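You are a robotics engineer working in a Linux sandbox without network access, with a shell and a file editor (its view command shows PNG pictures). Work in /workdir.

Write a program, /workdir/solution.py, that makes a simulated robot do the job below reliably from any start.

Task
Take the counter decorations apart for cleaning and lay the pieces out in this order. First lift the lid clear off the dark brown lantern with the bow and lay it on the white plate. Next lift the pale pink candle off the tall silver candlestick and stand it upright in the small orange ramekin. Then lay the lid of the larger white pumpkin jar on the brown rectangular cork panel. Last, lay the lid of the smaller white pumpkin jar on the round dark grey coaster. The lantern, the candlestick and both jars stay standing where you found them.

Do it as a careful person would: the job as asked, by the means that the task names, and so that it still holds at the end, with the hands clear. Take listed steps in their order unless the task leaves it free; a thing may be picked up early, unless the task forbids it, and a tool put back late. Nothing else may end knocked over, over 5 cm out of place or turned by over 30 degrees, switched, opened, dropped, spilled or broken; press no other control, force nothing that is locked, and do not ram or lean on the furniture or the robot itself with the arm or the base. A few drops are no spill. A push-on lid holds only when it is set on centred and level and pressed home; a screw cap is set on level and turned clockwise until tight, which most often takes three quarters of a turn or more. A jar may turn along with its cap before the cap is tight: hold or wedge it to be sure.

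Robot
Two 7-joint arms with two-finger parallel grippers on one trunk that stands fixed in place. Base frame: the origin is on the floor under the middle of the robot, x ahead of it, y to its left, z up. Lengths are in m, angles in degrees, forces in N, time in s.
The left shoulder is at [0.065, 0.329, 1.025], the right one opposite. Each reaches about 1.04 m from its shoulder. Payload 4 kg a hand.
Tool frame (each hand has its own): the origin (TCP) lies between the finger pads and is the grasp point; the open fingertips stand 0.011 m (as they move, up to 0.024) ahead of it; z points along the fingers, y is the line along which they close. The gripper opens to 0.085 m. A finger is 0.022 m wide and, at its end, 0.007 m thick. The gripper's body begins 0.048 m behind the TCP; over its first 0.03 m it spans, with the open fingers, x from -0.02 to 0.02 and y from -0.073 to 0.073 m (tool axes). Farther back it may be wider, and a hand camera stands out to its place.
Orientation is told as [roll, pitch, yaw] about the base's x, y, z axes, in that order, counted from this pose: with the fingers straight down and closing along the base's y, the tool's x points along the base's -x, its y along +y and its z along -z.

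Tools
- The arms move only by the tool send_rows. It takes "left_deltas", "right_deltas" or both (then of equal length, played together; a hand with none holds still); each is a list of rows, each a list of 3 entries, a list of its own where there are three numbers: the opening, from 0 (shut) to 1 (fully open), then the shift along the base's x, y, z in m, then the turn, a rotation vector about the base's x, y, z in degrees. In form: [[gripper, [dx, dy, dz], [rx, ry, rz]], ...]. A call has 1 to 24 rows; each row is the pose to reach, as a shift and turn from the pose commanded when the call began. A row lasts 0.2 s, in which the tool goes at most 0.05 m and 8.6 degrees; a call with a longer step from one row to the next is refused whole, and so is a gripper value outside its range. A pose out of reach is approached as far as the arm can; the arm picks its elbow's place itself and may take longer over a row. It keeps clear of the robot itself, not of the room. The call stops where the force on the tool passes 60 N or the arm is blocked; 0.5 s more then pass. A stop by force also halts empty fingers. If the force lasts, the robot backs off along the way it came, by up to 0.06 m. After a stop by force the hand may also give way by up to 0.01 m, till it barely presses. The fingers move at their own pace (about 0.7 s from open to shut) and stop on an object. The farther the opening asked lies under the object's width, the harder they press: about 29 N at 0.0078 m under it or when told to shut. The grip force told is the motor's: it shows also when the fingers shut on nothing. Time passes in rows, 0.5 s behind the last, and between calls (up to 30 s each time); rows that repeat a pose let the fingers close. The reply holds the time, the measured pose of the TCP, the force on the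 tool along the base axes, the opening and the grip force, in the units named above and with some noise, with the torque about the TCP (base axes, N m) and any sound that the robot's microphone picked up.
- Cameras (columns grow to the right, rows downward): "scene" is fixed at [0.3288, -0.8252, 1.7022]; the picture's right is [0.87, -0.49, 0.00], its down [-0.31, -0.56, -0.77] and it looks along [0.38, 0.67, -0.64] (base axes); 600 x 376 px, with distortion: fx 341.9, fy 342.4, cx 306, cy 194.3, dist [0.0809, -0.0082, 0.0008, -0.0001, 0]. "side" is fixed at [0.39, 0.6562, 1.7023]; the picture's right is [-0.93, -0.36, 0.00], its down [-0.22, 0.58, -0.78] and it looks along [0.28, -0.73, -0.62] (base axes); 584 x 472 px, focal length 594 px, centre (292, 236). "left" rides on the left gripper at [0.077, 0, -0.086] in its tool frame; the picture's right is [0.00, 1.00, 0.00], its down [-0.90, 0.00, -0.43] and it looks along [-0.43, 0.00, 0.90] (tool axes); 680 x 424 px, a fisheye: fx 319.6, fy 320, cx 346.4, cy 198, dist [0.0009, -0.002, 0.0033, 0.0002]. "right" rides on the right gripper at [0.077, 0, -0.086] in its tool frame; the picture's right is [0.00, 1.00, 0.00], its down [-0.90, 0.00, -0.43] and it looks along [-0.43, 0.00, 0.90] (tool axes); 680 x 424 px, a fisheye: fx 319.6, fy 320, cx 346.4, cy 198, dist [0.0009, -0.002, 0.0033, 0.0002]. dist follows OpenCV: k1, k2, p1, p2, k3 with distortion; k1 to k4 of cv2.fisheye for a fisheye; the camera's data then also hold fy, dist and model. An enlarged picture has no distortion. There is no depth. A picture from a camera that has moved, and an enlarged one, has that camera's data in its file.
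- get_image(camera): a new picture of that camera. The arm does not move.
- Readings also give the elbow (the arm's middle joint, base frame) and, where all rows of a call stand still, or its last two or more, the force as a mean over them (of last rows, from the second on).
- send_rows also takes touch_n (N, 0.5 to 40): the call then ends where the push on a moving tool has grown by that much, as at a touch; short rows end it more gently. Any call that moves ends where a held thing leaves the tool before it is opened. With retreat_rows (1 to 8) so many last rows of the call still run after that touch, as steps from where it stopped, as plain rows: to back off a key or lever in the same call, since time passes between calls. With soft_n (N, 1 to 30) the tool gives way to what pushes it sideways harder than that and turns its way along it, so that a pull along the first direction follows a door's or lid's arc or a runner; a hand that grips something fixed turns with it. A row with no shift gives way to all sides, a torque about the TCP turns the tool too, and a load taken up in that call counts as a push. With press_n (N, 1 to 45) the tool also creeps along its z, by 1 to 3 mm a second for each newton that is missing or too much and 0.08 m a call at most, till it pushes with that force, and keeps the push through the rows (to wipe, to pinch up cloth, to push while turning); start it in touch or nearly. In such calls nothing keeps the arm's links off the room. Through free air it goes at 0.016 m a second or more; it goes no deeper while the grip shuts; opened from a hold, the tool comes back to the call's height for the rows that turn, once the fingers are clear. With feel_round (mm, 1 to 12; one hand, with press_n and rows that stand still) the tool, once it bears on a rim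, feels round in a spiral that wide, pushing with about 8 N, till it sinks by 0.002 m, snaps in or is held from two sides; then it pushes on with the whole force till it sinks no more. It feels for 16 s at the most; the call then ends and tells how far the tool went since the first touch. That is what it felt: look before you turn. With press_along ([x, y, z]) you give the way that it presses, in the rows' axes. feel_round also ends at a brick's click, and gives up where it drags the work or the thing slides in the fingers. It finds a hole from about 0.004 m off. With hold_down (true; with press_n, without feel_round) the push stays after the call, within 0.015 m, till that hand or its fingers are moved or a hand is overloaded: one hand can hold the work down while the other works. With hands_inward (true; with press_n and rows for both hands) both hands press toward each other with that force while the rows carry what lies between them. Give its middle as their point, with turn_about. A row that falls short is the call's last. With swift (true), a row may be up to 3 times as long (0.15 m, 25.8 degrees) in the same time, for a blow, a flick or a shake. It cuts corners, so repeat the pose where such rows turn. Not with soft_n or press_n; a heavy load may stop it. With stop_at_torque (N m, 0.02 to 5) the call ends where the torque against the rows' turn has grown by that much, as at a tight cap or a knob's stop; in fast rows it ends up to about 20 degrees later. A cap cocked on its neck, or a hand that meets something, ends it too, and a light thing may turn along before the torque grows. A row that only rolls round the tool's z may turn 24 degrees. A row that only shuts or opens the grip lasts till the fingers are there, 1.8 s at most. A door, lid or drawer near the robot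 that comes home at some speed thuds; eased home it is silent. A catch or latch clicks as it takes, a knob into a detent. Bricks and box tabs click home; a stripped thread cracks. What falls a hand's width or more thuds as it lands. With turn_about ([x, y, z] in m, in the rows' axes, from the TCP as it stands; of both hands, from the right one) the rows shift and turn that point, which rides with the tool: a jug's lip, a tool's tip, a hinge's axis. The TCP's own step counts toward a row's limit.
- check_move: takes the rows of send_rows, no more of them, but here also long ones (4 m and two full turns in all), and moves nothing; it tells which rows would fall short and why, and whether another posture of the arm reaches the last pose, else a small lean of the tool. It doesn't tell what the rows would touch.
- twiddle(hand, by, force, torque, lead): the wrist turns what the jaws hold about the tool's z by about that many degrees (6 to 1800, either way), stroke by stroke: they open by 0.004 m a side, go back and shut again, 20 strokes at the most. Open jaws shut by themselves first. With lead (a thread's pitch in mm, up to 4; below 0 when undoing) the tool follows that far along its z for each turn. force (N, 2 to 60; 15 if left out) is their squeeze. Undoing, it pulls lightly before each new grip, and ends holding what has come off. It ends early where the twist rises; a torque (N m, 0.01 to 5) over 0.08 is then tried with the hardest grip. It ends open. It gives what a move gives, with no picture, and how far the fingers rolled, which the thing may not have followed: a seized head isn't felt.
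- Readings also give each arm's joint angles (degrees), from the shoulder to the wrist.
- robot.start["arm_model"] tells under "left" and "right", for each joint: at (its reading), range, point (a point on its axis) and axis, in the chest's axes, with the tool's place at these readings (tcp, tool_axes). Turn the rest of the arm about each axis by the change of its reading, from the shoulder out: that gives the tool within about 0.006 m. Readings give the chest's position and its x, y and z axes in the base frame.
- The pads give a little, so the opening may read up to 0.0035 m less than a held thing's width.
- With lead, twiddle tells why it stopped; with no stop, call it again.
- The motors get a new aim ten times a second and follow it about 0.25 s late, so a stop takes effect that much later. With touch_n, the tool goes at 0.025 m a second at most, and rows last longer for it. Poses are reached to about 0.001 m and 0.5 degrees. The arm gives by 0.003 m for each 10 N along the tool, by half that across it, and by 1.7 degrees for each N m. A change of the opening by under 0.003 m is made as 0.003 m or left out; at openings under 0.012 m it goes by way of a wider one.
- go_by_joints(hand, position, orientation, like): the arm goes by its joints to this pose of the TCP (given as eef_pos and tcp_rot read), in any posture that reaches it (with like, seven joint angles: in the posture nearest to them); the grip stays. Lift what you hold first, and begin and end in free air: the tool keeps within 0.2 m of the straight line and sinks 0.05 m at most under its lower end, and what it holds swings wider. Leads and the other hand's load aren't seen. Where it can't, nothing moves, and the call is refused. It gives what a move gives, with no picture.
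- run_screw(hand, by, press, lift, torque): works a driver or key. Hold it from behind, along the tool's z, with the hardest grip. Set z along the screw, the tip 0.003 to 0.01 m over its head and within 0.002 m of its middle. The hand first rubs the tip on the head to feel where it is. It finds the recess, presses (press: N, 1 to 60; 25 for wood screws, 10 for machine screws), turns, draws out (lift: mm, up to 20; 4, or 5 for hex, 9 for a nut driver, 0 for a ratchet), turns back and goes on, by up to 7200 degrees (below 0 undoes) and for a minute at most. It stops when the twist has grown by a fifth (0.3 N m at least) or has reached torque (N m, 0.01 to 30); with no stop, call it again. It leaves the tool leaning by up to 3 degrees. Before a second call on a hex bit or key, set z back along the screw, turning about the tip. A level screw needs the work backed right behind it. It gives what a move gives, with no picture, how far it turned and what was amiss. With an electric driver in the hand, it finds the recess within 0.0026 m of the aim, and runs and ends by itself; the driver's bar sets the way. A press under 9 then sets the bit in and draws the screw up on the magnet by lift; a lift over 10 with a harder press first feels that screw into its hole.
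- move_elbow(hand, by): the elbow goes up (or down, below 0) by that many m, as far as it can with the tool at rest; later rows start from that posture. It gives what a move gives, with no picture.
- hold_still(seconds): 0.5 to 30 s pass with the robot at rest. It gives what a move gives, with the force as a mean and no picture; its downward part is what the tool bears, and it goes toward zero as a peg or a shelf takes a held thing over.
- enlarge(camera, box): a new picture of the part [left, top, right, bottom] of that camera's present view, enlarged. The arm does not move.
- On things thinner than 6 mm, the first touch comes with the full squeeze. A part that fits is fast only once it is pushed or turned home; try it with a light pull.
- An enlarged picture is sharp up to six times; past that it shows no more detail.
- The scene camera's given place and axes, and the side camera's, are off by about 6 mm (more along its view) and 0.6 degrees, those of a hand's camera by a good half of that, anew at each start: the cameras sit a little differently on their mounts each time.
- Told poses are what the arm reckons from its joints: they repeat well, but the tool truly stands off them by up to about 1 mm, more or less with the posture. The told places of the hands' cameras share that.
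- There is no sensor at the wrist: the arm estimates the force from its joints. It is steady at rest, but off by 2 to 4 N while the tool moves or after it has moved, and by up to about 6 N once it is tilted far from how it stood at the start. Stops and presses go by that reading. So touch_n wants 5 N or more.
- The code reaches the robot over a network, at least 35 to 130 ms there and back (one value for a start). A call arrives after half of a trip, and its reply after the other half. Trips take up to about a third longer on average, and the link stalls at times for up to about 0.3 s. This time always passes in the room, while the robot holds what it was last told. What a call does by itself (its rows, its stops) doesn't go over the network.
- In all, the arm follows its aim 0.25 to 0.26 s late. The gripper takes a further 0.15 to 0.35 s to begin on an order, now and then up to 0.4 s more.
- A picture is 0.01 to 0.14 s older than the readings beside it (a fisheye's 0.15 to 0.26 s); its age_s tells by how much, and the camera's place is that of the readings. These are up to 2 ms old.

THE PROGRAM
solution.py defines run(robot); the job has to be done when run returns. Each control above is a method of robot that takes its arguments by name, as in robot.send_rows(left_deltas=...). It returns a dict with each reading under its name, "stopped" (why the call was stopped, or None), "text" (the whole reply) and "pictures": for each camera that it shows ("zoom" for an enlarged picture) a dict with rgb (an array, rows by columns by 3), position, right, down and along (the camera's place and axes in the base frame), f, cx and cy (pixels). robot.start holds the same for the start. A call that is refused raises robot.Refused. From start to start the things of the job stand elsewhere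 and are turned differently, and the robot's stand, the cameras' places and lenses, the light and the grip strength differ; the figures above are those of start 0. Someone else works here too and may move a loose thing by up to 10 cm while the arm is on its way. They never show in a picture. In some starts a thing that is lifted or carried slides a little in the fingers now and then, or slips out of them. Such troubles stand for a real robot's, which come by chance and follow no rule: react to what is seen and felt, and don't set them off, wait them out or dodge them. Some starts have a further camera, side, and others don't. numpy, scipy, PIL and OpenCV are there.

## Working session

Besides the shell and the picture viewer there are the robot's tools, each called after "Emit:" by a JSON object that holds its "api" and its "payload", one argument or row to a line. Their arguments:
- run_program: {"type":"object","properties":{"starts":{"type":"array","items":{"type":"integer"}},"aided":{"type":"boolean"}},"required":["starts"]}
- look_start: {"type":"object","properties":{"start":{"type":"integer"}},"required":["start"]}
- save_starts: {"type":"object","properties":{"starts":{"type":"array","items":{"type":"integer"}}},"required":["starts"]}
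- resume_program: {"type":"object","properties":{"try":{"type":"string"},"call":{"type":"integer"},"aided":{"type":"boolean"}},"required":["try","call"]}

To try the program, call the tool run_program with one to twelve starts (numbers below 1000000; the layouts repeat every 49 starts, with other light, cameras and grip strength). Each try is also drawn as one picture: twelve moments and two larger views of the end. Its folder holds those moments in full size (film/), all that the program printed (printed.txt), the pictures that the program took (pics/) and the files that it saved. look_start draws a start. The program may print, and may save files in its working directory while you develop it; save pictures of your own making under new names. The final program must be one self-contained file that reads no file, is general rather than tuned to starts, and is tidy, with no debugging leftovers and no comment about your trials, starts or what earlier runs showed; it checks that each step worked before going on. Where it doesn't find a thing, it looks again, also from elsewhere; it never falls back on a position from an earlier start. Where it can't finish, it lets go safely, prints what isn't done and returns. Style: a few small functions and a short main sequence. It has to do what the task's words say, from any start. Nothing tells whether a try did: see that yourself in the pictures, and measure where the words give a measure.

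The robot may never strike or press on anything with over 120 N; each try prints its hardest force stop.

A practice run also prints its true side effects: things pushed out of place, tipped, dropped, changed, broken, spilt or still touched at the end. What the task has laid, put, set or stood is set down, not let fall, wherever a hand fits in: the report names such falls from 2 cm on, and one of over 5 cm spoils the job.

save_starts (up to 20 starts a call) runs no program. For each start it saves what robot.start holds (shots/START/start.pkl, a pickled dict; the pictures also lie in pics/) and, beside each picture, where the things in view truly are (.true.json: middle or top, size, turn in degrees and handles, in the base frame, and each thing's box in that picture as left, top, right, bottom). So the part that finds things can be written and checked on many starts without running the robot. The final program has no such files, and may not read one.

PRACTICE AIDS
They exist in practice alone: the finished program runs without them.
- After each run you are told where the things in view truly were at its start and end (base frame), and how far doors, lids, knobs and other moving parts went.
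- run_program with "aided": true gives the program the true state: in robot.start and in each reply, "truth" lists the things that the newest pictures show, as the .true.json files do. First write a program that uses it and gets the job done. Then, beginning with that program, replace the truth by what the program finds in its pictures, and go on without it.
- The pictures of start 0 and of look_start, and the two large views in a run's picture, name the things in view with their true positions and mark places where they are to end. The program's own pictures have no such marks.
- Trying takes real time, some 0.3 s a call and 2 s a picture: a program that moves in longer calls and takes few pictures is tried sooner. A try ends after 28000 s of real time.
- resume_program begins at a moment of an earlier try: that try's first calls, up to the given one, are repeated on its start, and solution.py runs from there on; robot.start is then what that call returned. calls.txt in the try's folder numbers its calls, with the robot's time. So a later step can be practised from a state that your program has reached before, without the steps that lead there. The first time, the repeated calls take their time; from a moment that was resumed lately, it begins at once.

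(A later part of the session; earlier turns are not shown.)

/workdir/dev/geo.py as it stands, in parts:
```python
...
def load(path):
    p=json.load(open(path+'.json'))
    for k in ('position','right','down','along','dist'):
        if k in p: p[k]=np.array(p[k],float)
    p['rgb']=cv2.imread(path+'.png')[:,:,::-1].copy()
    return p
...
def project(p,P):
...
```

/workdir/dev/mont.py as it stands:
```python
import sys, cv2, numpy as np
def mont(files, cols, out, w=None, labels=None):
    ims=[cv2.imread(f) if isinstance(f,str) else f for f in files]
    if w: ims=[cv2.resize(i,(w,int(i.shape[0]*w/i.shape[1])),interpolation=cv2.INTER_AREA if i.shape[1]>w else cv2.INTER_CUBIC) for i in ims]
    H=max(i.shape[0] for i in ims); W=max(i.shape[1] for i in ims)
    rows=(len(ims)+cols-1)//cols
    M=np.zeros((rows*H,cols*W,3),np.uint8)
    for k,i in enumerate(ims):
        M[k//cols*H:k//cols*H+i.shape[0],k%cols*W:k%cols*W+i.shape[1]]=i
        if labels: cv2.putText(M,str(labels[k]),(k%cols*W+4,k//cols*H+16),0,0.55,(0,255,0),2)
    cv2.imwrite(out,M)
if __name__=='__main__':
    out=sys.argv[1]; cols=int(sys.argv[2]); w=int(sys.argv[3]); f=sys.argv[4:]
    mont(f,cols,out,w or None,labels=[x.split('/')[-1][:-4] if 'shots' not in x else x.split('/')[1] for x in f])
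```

```bash
cd /workdir; sed -e 's/elbow \[[^]]*\]//' -e 's/the force on the tool changed.*got//' runs/006_start3/printed.txt | cut -c1-200 | head -44; ls runs/006_start3/pics | grep png | tr '\n' ' '
```

```text
 left p [0.4002 0.3296 1.2695] q [ 43.7 -31.9  13.6 105.5  33.3  62.2 -32.9]  w 0.0851 F [-1.   1.9 -2.4] ff 0.0 None t 10.0
 right p [ 0.4003 -0.3299  1.27  ] q [ 43.4 -31.8  13.7 105.2  32.8  62.2 -32.5]  w 0.0851 F [-2.1  1.5 -1.4] ff 0.0 None t 20.0
 right p [ 0.45   -0.1004  1.2199] q [ 84.9 -29.8  43.5 120.9  30.7  17.6 -11.7]  w 0.0851 F [-2.6  0.9 -2.5] ff 0.2 None t 22.8
 left p [0.618  0.2    1.2661] q [ 34.6  24.1  38.6  43.1 -13.8  91.8  -5.8]  w 0.0591 F [ 0.1  1.2 -0.9] ff 0.0 None t 24.8
 left p [0.6177 0.2005 1.196 ] q [39.8 20.4 37.9 62.4 -9.9 76.  -6.5]  w 0.0591 F [-0.8  0.2 -1.3] ff 0.0 None t 27.8
shut left p [0.618  0.2005 1.196 ] q [39.7 20.5 37.9 62.3 -9.9 76.  -6.5]  w 0.0417 F [-0.6 -0.1 -1.4] ff 30.0 None t 29.8
 left p [0.618  0.2005 1.196 ] q [39.7 20.5 37.9 62.3 -9.9 76.  -6.5]  w 0.0417 F [-0.9  0.  -1.6] ff 30.9 None t 30.9
lift left p [0.6181 0.1998 1.2154] q [ 38.6  21.   37.7  57.8 -10.4  79.9  -6.4]  w 0.0417 F [ 0.7  0.3 -1.6] ff 30.1 None t 34.0
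zoom -20 is not a number from 0 to 424
    lantern lid [0.62, 0.2, 1.174] tilt 0 yaw -90.0 [1.151, 1.196]
 left p [0.6181 0.1995 1.2757] q [ 33.   24.6  36.8  40.  -13.5  93.9  -6.3]  w 0.0417 F [-0.5  2.5 -3.9] ff 30.4 None t 35.7
    lantern lid [0.621, 0.2, 1.234] tilt 0 yaw -90.0 [1.211, 1.257]
 left p [0.6045 0.034  1.2753] q [ 36.6  42.4  36.8   2.2 -20.  114.  -26. ]  w 0.0417 F [ 0.   1.4 -2.6] ff 30.5 None t 39.1
    lantern lid [0.607, 0.034, 1.235] tilt 0 yaw -90.0 [1.212, 1.257]
 left p [ 0.5991 -0.0199  1.0104] q [ 61.3  37.   38.8  72.7 -10.6  55.2 -28.9]  w 0.0417 F [ 0.4  1.5 -0.8] ff 30.8 None t 41.9
touch left p [ 0.5998 -0.0202  0.9931] q [ 61.3  37.9  38.4  74.3 -10.8  52.8 -29. ]  w 0.0417 F [0.4 1.  0.4] ff 30.6 stopped in row 11 (left hand):  t 44.8
.0], [0.0, 1.0, 0.0], [0.0, 0.0, 1.0]]
stopped in row 11 (left hand): 
    lantern lid [0.603, -0.019, 0.952] tilt 1 yaw -90.0 [0.928, 0.975]
 left p [ 0.5998 -0.0203  0.9931] q [ 61.3  37.9  38.4  74.3 -10.8  52.8 -29. ]  w 0.0599 F [0.7 1.  0.2] ff 0.0 None t 46.2
    lantern lid [0.603, -0.019, 0.952] tilt 1 yaw -90.0 [0.928, 0.975]
 left p [0.4002 0.4505 1.2701] q [ 62.  -45.4  28.7 102.4  46.4  72.9 -27.8]  w 0.0599 F [-1.9  1.5 -0.8] ff 0.1 None t 51.3
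 right p [0.4501 0.1008 1.2897] q [ 56.4  -2.3  10.6 116.2  12.2 -19.1 -10.8]  w 0.0591 F [-3.  -0.2 -1.8] ff 0.2 None t 53.8
 right p [0.5682 0.3086 1.2957] q [57.9 28.6  9.4 74.6  4.4 -7.8 -8.8]  w 0.0591 F [-2.6  1.  -0.9] ff 0.1 None t 55.7
 right p [0.6196 0.3701 1.2877] q [54.6 40.7  5.9 54.5  5.1  0.  -9. ]  w 0.0591 F [-2.9  0.5 -1.1] ff 0.1 None t 58.3
shut right p [0.6194 0.3701 1.2881] q [54.6 40.7  5.8 54.5  5.1  0.1 -9. ]  w 0.0241 F [-3.1  0.4 -1.2] ff 30.8 None t 60.1
    mauve cone candle [0.619, 0.371, 1.265] tilt 1 yaw -89.0 [1.215, 1.316]
 right p [0.6209 0.3697 1.3021] q [53.9 40.7  4.7 51.9  5.4  2.7 -8.5]  w 0.0241 F [-2.6  0.1 -2.3] ff 30.4 None t 61.3
    mauve cone candle [0.62, 0.371, 1.279] tilt 1 yaw -89.0 [1.229, 1.33]
 right p [0.6197 0.0502 1.3009] q [-23.4  24.4 -64.3  95.7  46.3 -11.5 -22.6]  w 0.0241 F [-2.2  0.3 -0.7] ff 30.8 None t 63.6
 right p [0.742  0.0493 1.1806] q [ -6.7  38.7 -44.   85.9  41.9 -13.4 -12.8]  w 0.0241 F [-3.   1.2 -0.7] ff 30.8 None t 65.3
 right p [0.8261 0.1314 1.0593] q [  8.7  57.7 -33.1  67.7  38.4 -16.9  -6.5]  w 0.0241 F [-2.8  1.4 -1.1] ff 30.9 None t 67.0
touch right p [0.8263 0.1319 0.9935] q [ 10.3  62.5 -29.1  69.4  35.3 -24.1  -3.3]  w 0.0241 F [-2.8  0.8  0.5] ff 31.0 stopped in row 18 (right hand):  t 72.2
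    mauve cone candle [0.825, 0.132, 0.97] tilt 5 yaw -93.0 [0.918, 1.022]
    mauve cone candle [0.822, 0.128, 0.969] tilt 0 yaw -93.0 [0.919, 1.019]
 right p [ 0.5697 -0.0502  1.2193] q [-36.   10.4 -54.5 116.3  57.6 -29.7 -39.6]  w 0.0473 F [-2.5  1.4 -0.8] ff 0.0 None t 77.6
 right p [ 0.7845 -0.1293  1.2229] q [ 51.   28.6  45.2  76.1  -0.6  19.3 -21.6]  w 0.0512 F [-2.7  2.8 -2.2] ff 0.0 None t 80.3
 right p [ 0.8747 -0.1305  1.1599] q [ 37.4  41.   35.5  64.2  -5.5  16.9 -19. ]  w 0.0512 F [-1.7  2.5 -1.3] ff 0.0 None t 82.6
shut right p [ 0.8747 -0.1309  1.1603] q [ 37.2  40.9  35.3  64.3  -5.6  16.7 -19.1]  w 0.0232 F [-1.6  1.8 -0.4] ff 30.7 None t 84.1
    large pumpkin jar lid [0.88, -0.127, 1.131] tilt 0 yaw -90.0 [1.1, 1.162]
lift right p [ 0.8746 -0.1294  1.1895] q [ 36.6  40.   35.1  60.   -5.3  21.7 -18.5]  w 0.0221 F [-2.6  1.8 -3.1] ff 31.3 None t 87.5
    large pumpkin jar lid [0.88, -0.127, 1.159] tilt 5 yaw -89.0 [1.122, 1.196]
 right p [ 0.6144 -0.2096  1.1907] q [108.   13.4 100.5 113.6  10.5   4.8 -25.7]  w 0.0221 F [-2.7  1.2 -3.1] ff 31.1 None t 90.6
 right p [ 0.6149 -0.2111  0.9992] q [ 69.3  35.6  65.  133.2   9.8 -34.7 -40.9]  w 0.0221 F [-3.   2.5 -2.3] ff 30.9 None t 92.2
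000_left.png 000_right.png 000_scene.png 000_side.png 007_left.png 011_right.png 012_zoom.png 015_right.png 016_zoom.png 020_right.png 021_left.png 023_right.png 027_left.png 031_right.png 034_left.png 038_right.png 040_right.png 043_right.png 045_right.png 047_right.png 050_right.png 052_right.png 054_right.png 058_right.png 061_right.png 065_right.png 068_right.png 070_right.png 073_right.png 076_right.png 078_right.png 081_right.png 084_right.png 087_right.png 089_right.png 091_right.png 095_right.png 097_right.png 100_right.png 102_right.png 106_right.png 
```

View /workdir/runs/006_start3/film.png

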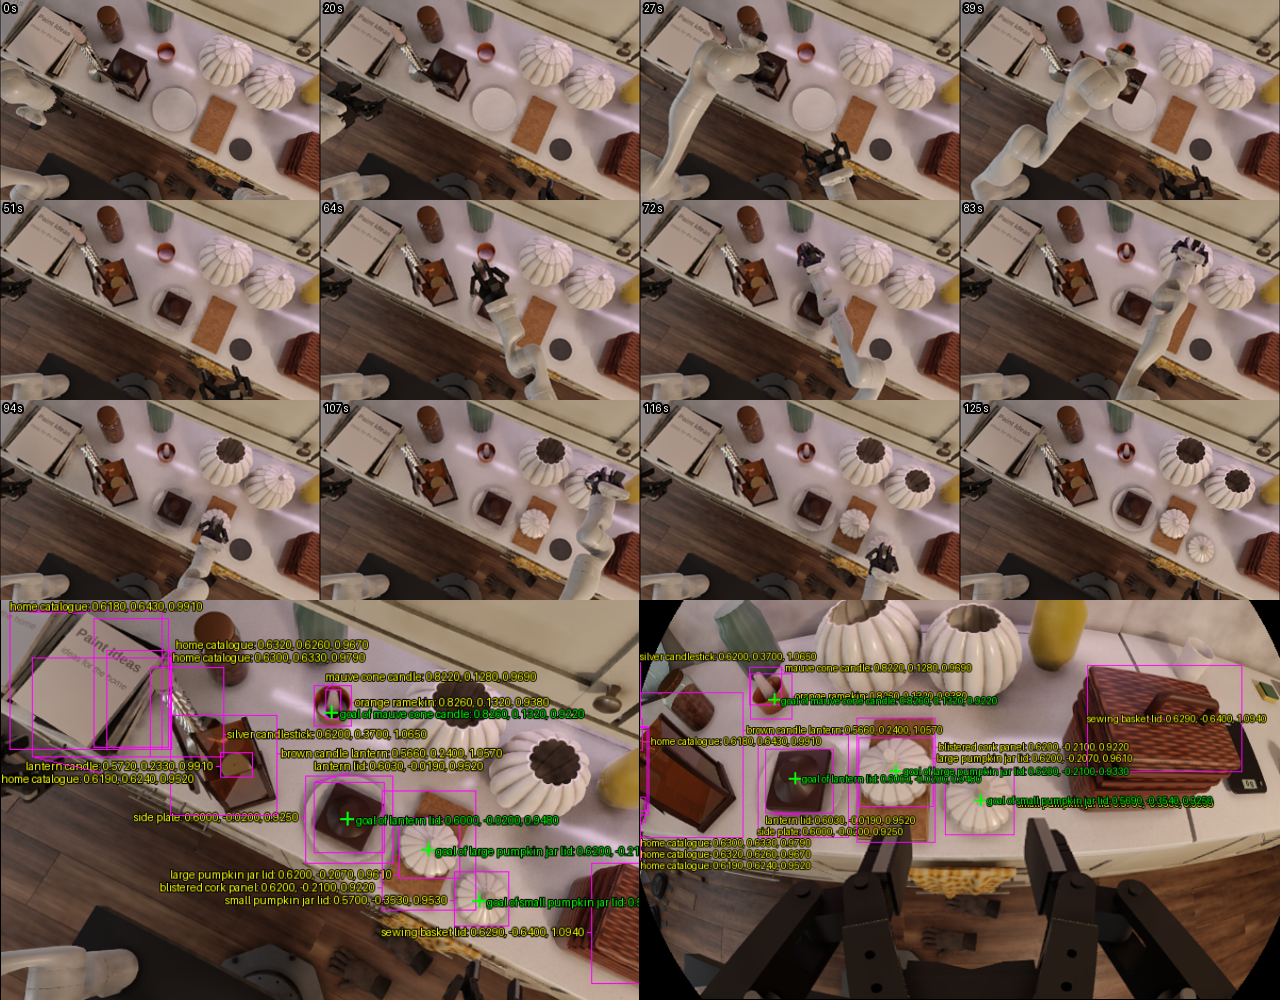

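```bash
cd /workdir; python3 dev/mont.py dev/m1.png 3 600 runs/006_start3/pics/{007_left,021_left,027_left,038_right,040_right,050_right,052_right,054_right,061_right,065_right,076_right,100_right}.png
```

```text
(no output)
```

View /workdir/dev/m1.png

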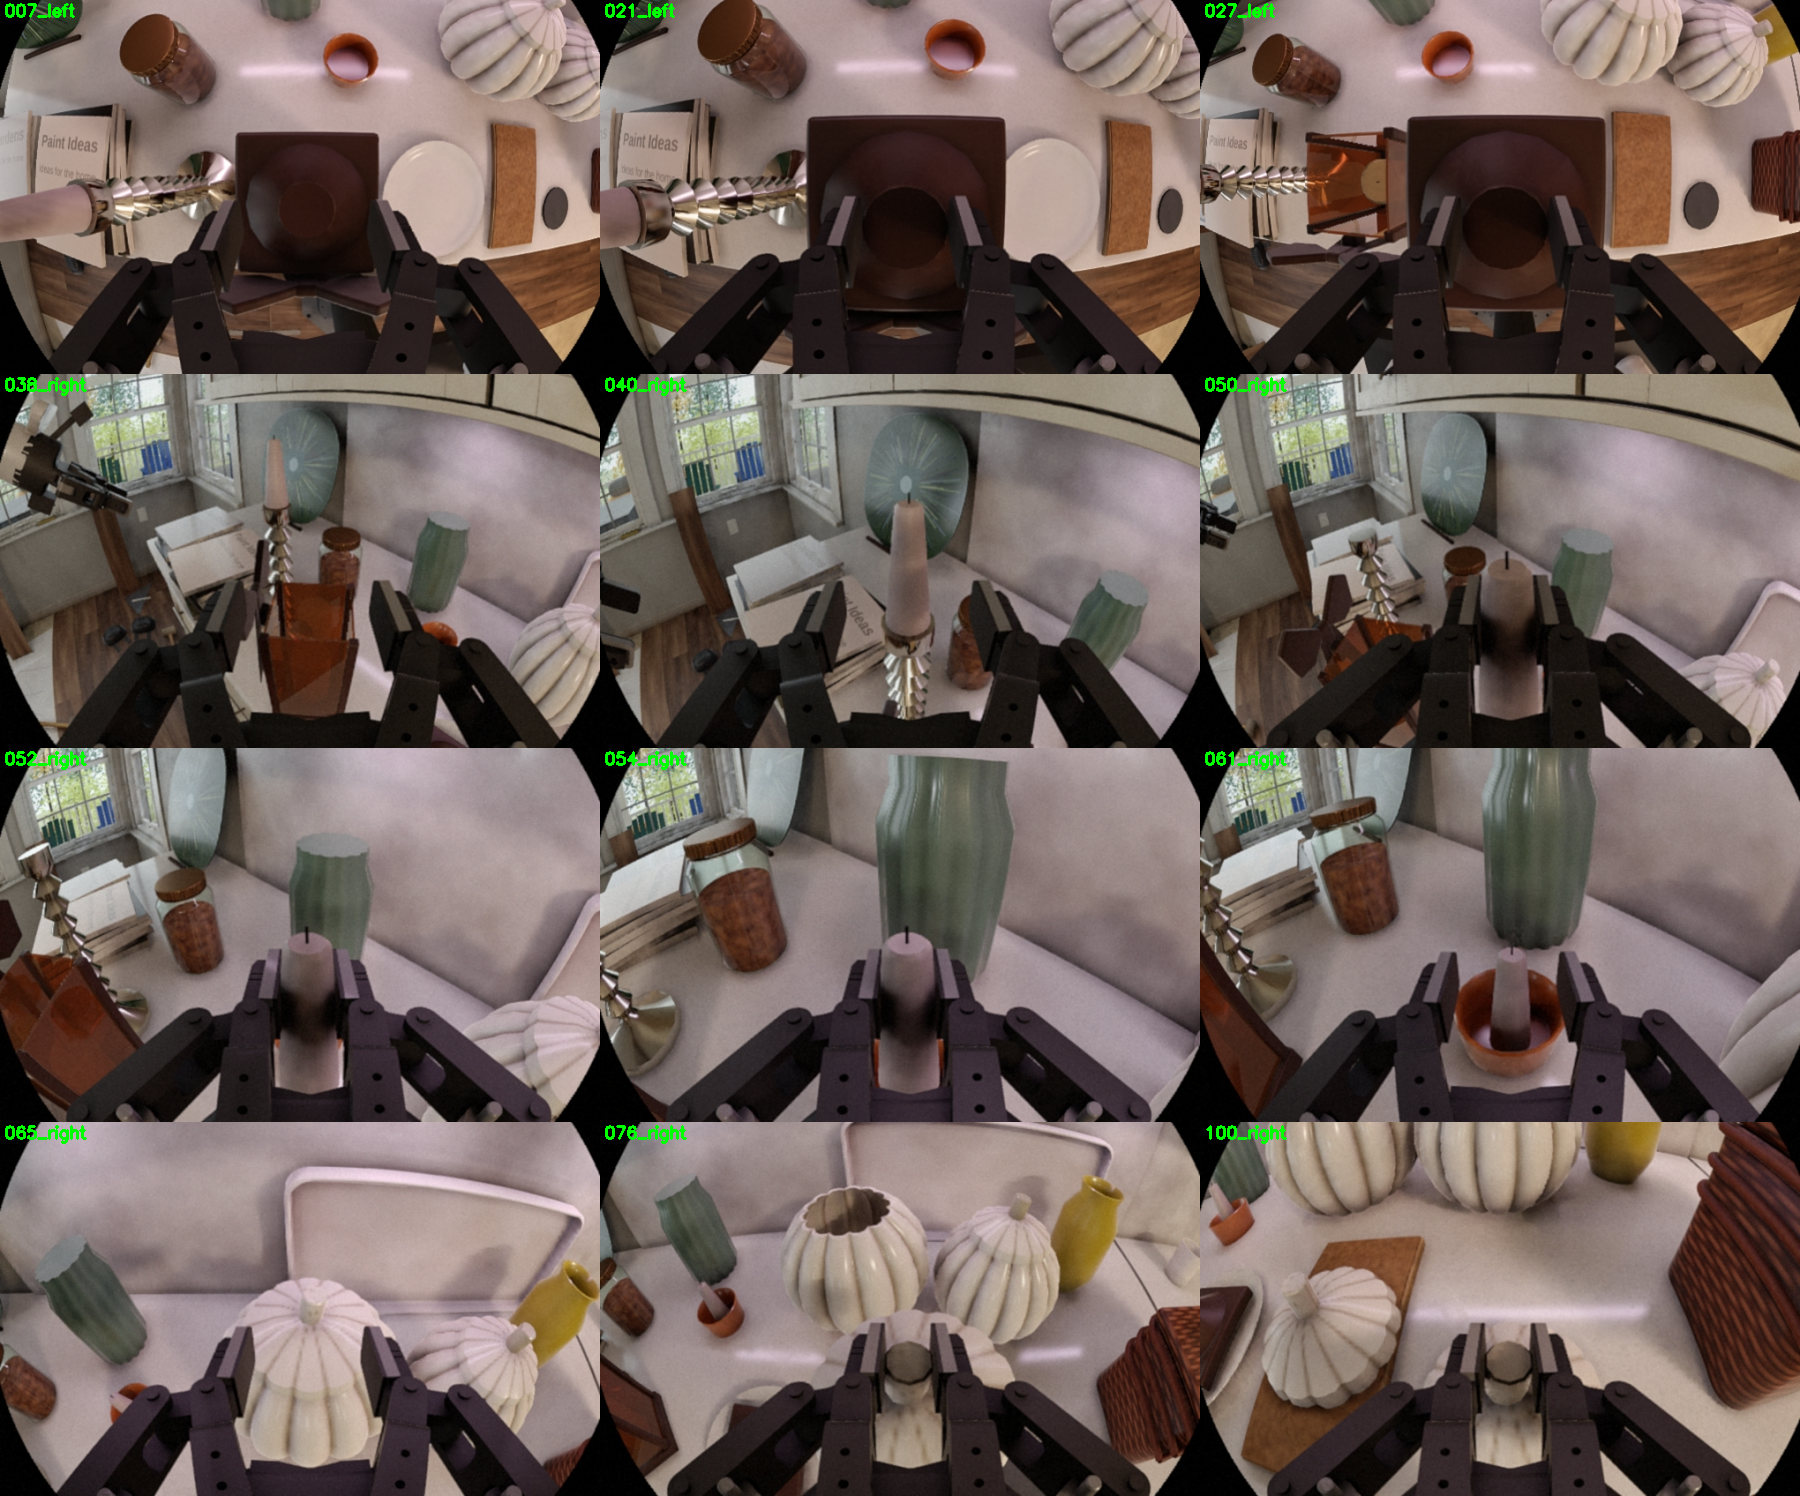

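```bash
cd /workdir; python3 - <<'E'
import sys; sys.path.insert(0,'dev')
from geo import *; from mont import mont
def rect(p,c,half,z0,z1,ppm):
    c=np.array(c); v=c[:2]-p['position'][:2]; v/=np.linalg.norm(v); s=np.array([v[1],-v[0],0])
    U,V=np.meshgrid(np.arange(-half,half,1/ppm),np.arange(z1,z0,-1/ppm))
    P=c+U[...,None]*s+V[...,None]*np.array([0,0,1.])
    uv=project(p,P).astype(np.float32); im=cv2.remap(p['rgb'][:,:,::-1],uv[...,0],uv[...,1],cv2.INTER_CUBIC)
    im=(255*(im/255.)**0.8).astype(np.uint8)
    for x in np.arange(-.2,.2,.02):
        k=int((x+half)*ppm)
        if 0<=k<im.shape[1]: im[::4,k]=(0,255,0) if abs(round(x*100))%10 else (0,0,255)
    for y in np.arange(-.1,.5,.02):
        k=int((z1-y)*ppm)
        if 0<=k<im.shape[0]: im[k,::4]=(0,255,0) if abs(round(y*100))%10 else (0,0,255)
    return im
a=load('runs/004_start2/pics/016_right'); b=load('runs/006_start3/pics/061_right'); c=load('runs/005_start2/pics/022_right'); d=load('runs/006_start3/pics/038_right')
ims=[rect(a,[.93,-.08,.915],.125,-.02,.28,1900),rect(a,[.9,-.295,.915],.125,-.02,.28,1900),rect(a,[1.012,.27,.915],.125,-.02,.28,1900),rect(b,[.82,.408,.915],.125,-.02,.28,1900),
rect(c,[.826,.223,.915],.0625,-.02,.13,3800),rect(d,[.62,.37,1.165],.0625*1.2,-.02,.16,3166),rect(load('runs/004_start2/pics/017_zoom'),[.93,-.08,1.1],.075,-.05,.13,3166),rect(load('runs/004_start2/pics/019_zoom'),[.9,-.295,1.08],.075,-.05,.13,3166)]
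mont(ims,4,'dev/m1.png')
E
```

```text
(no output)
```

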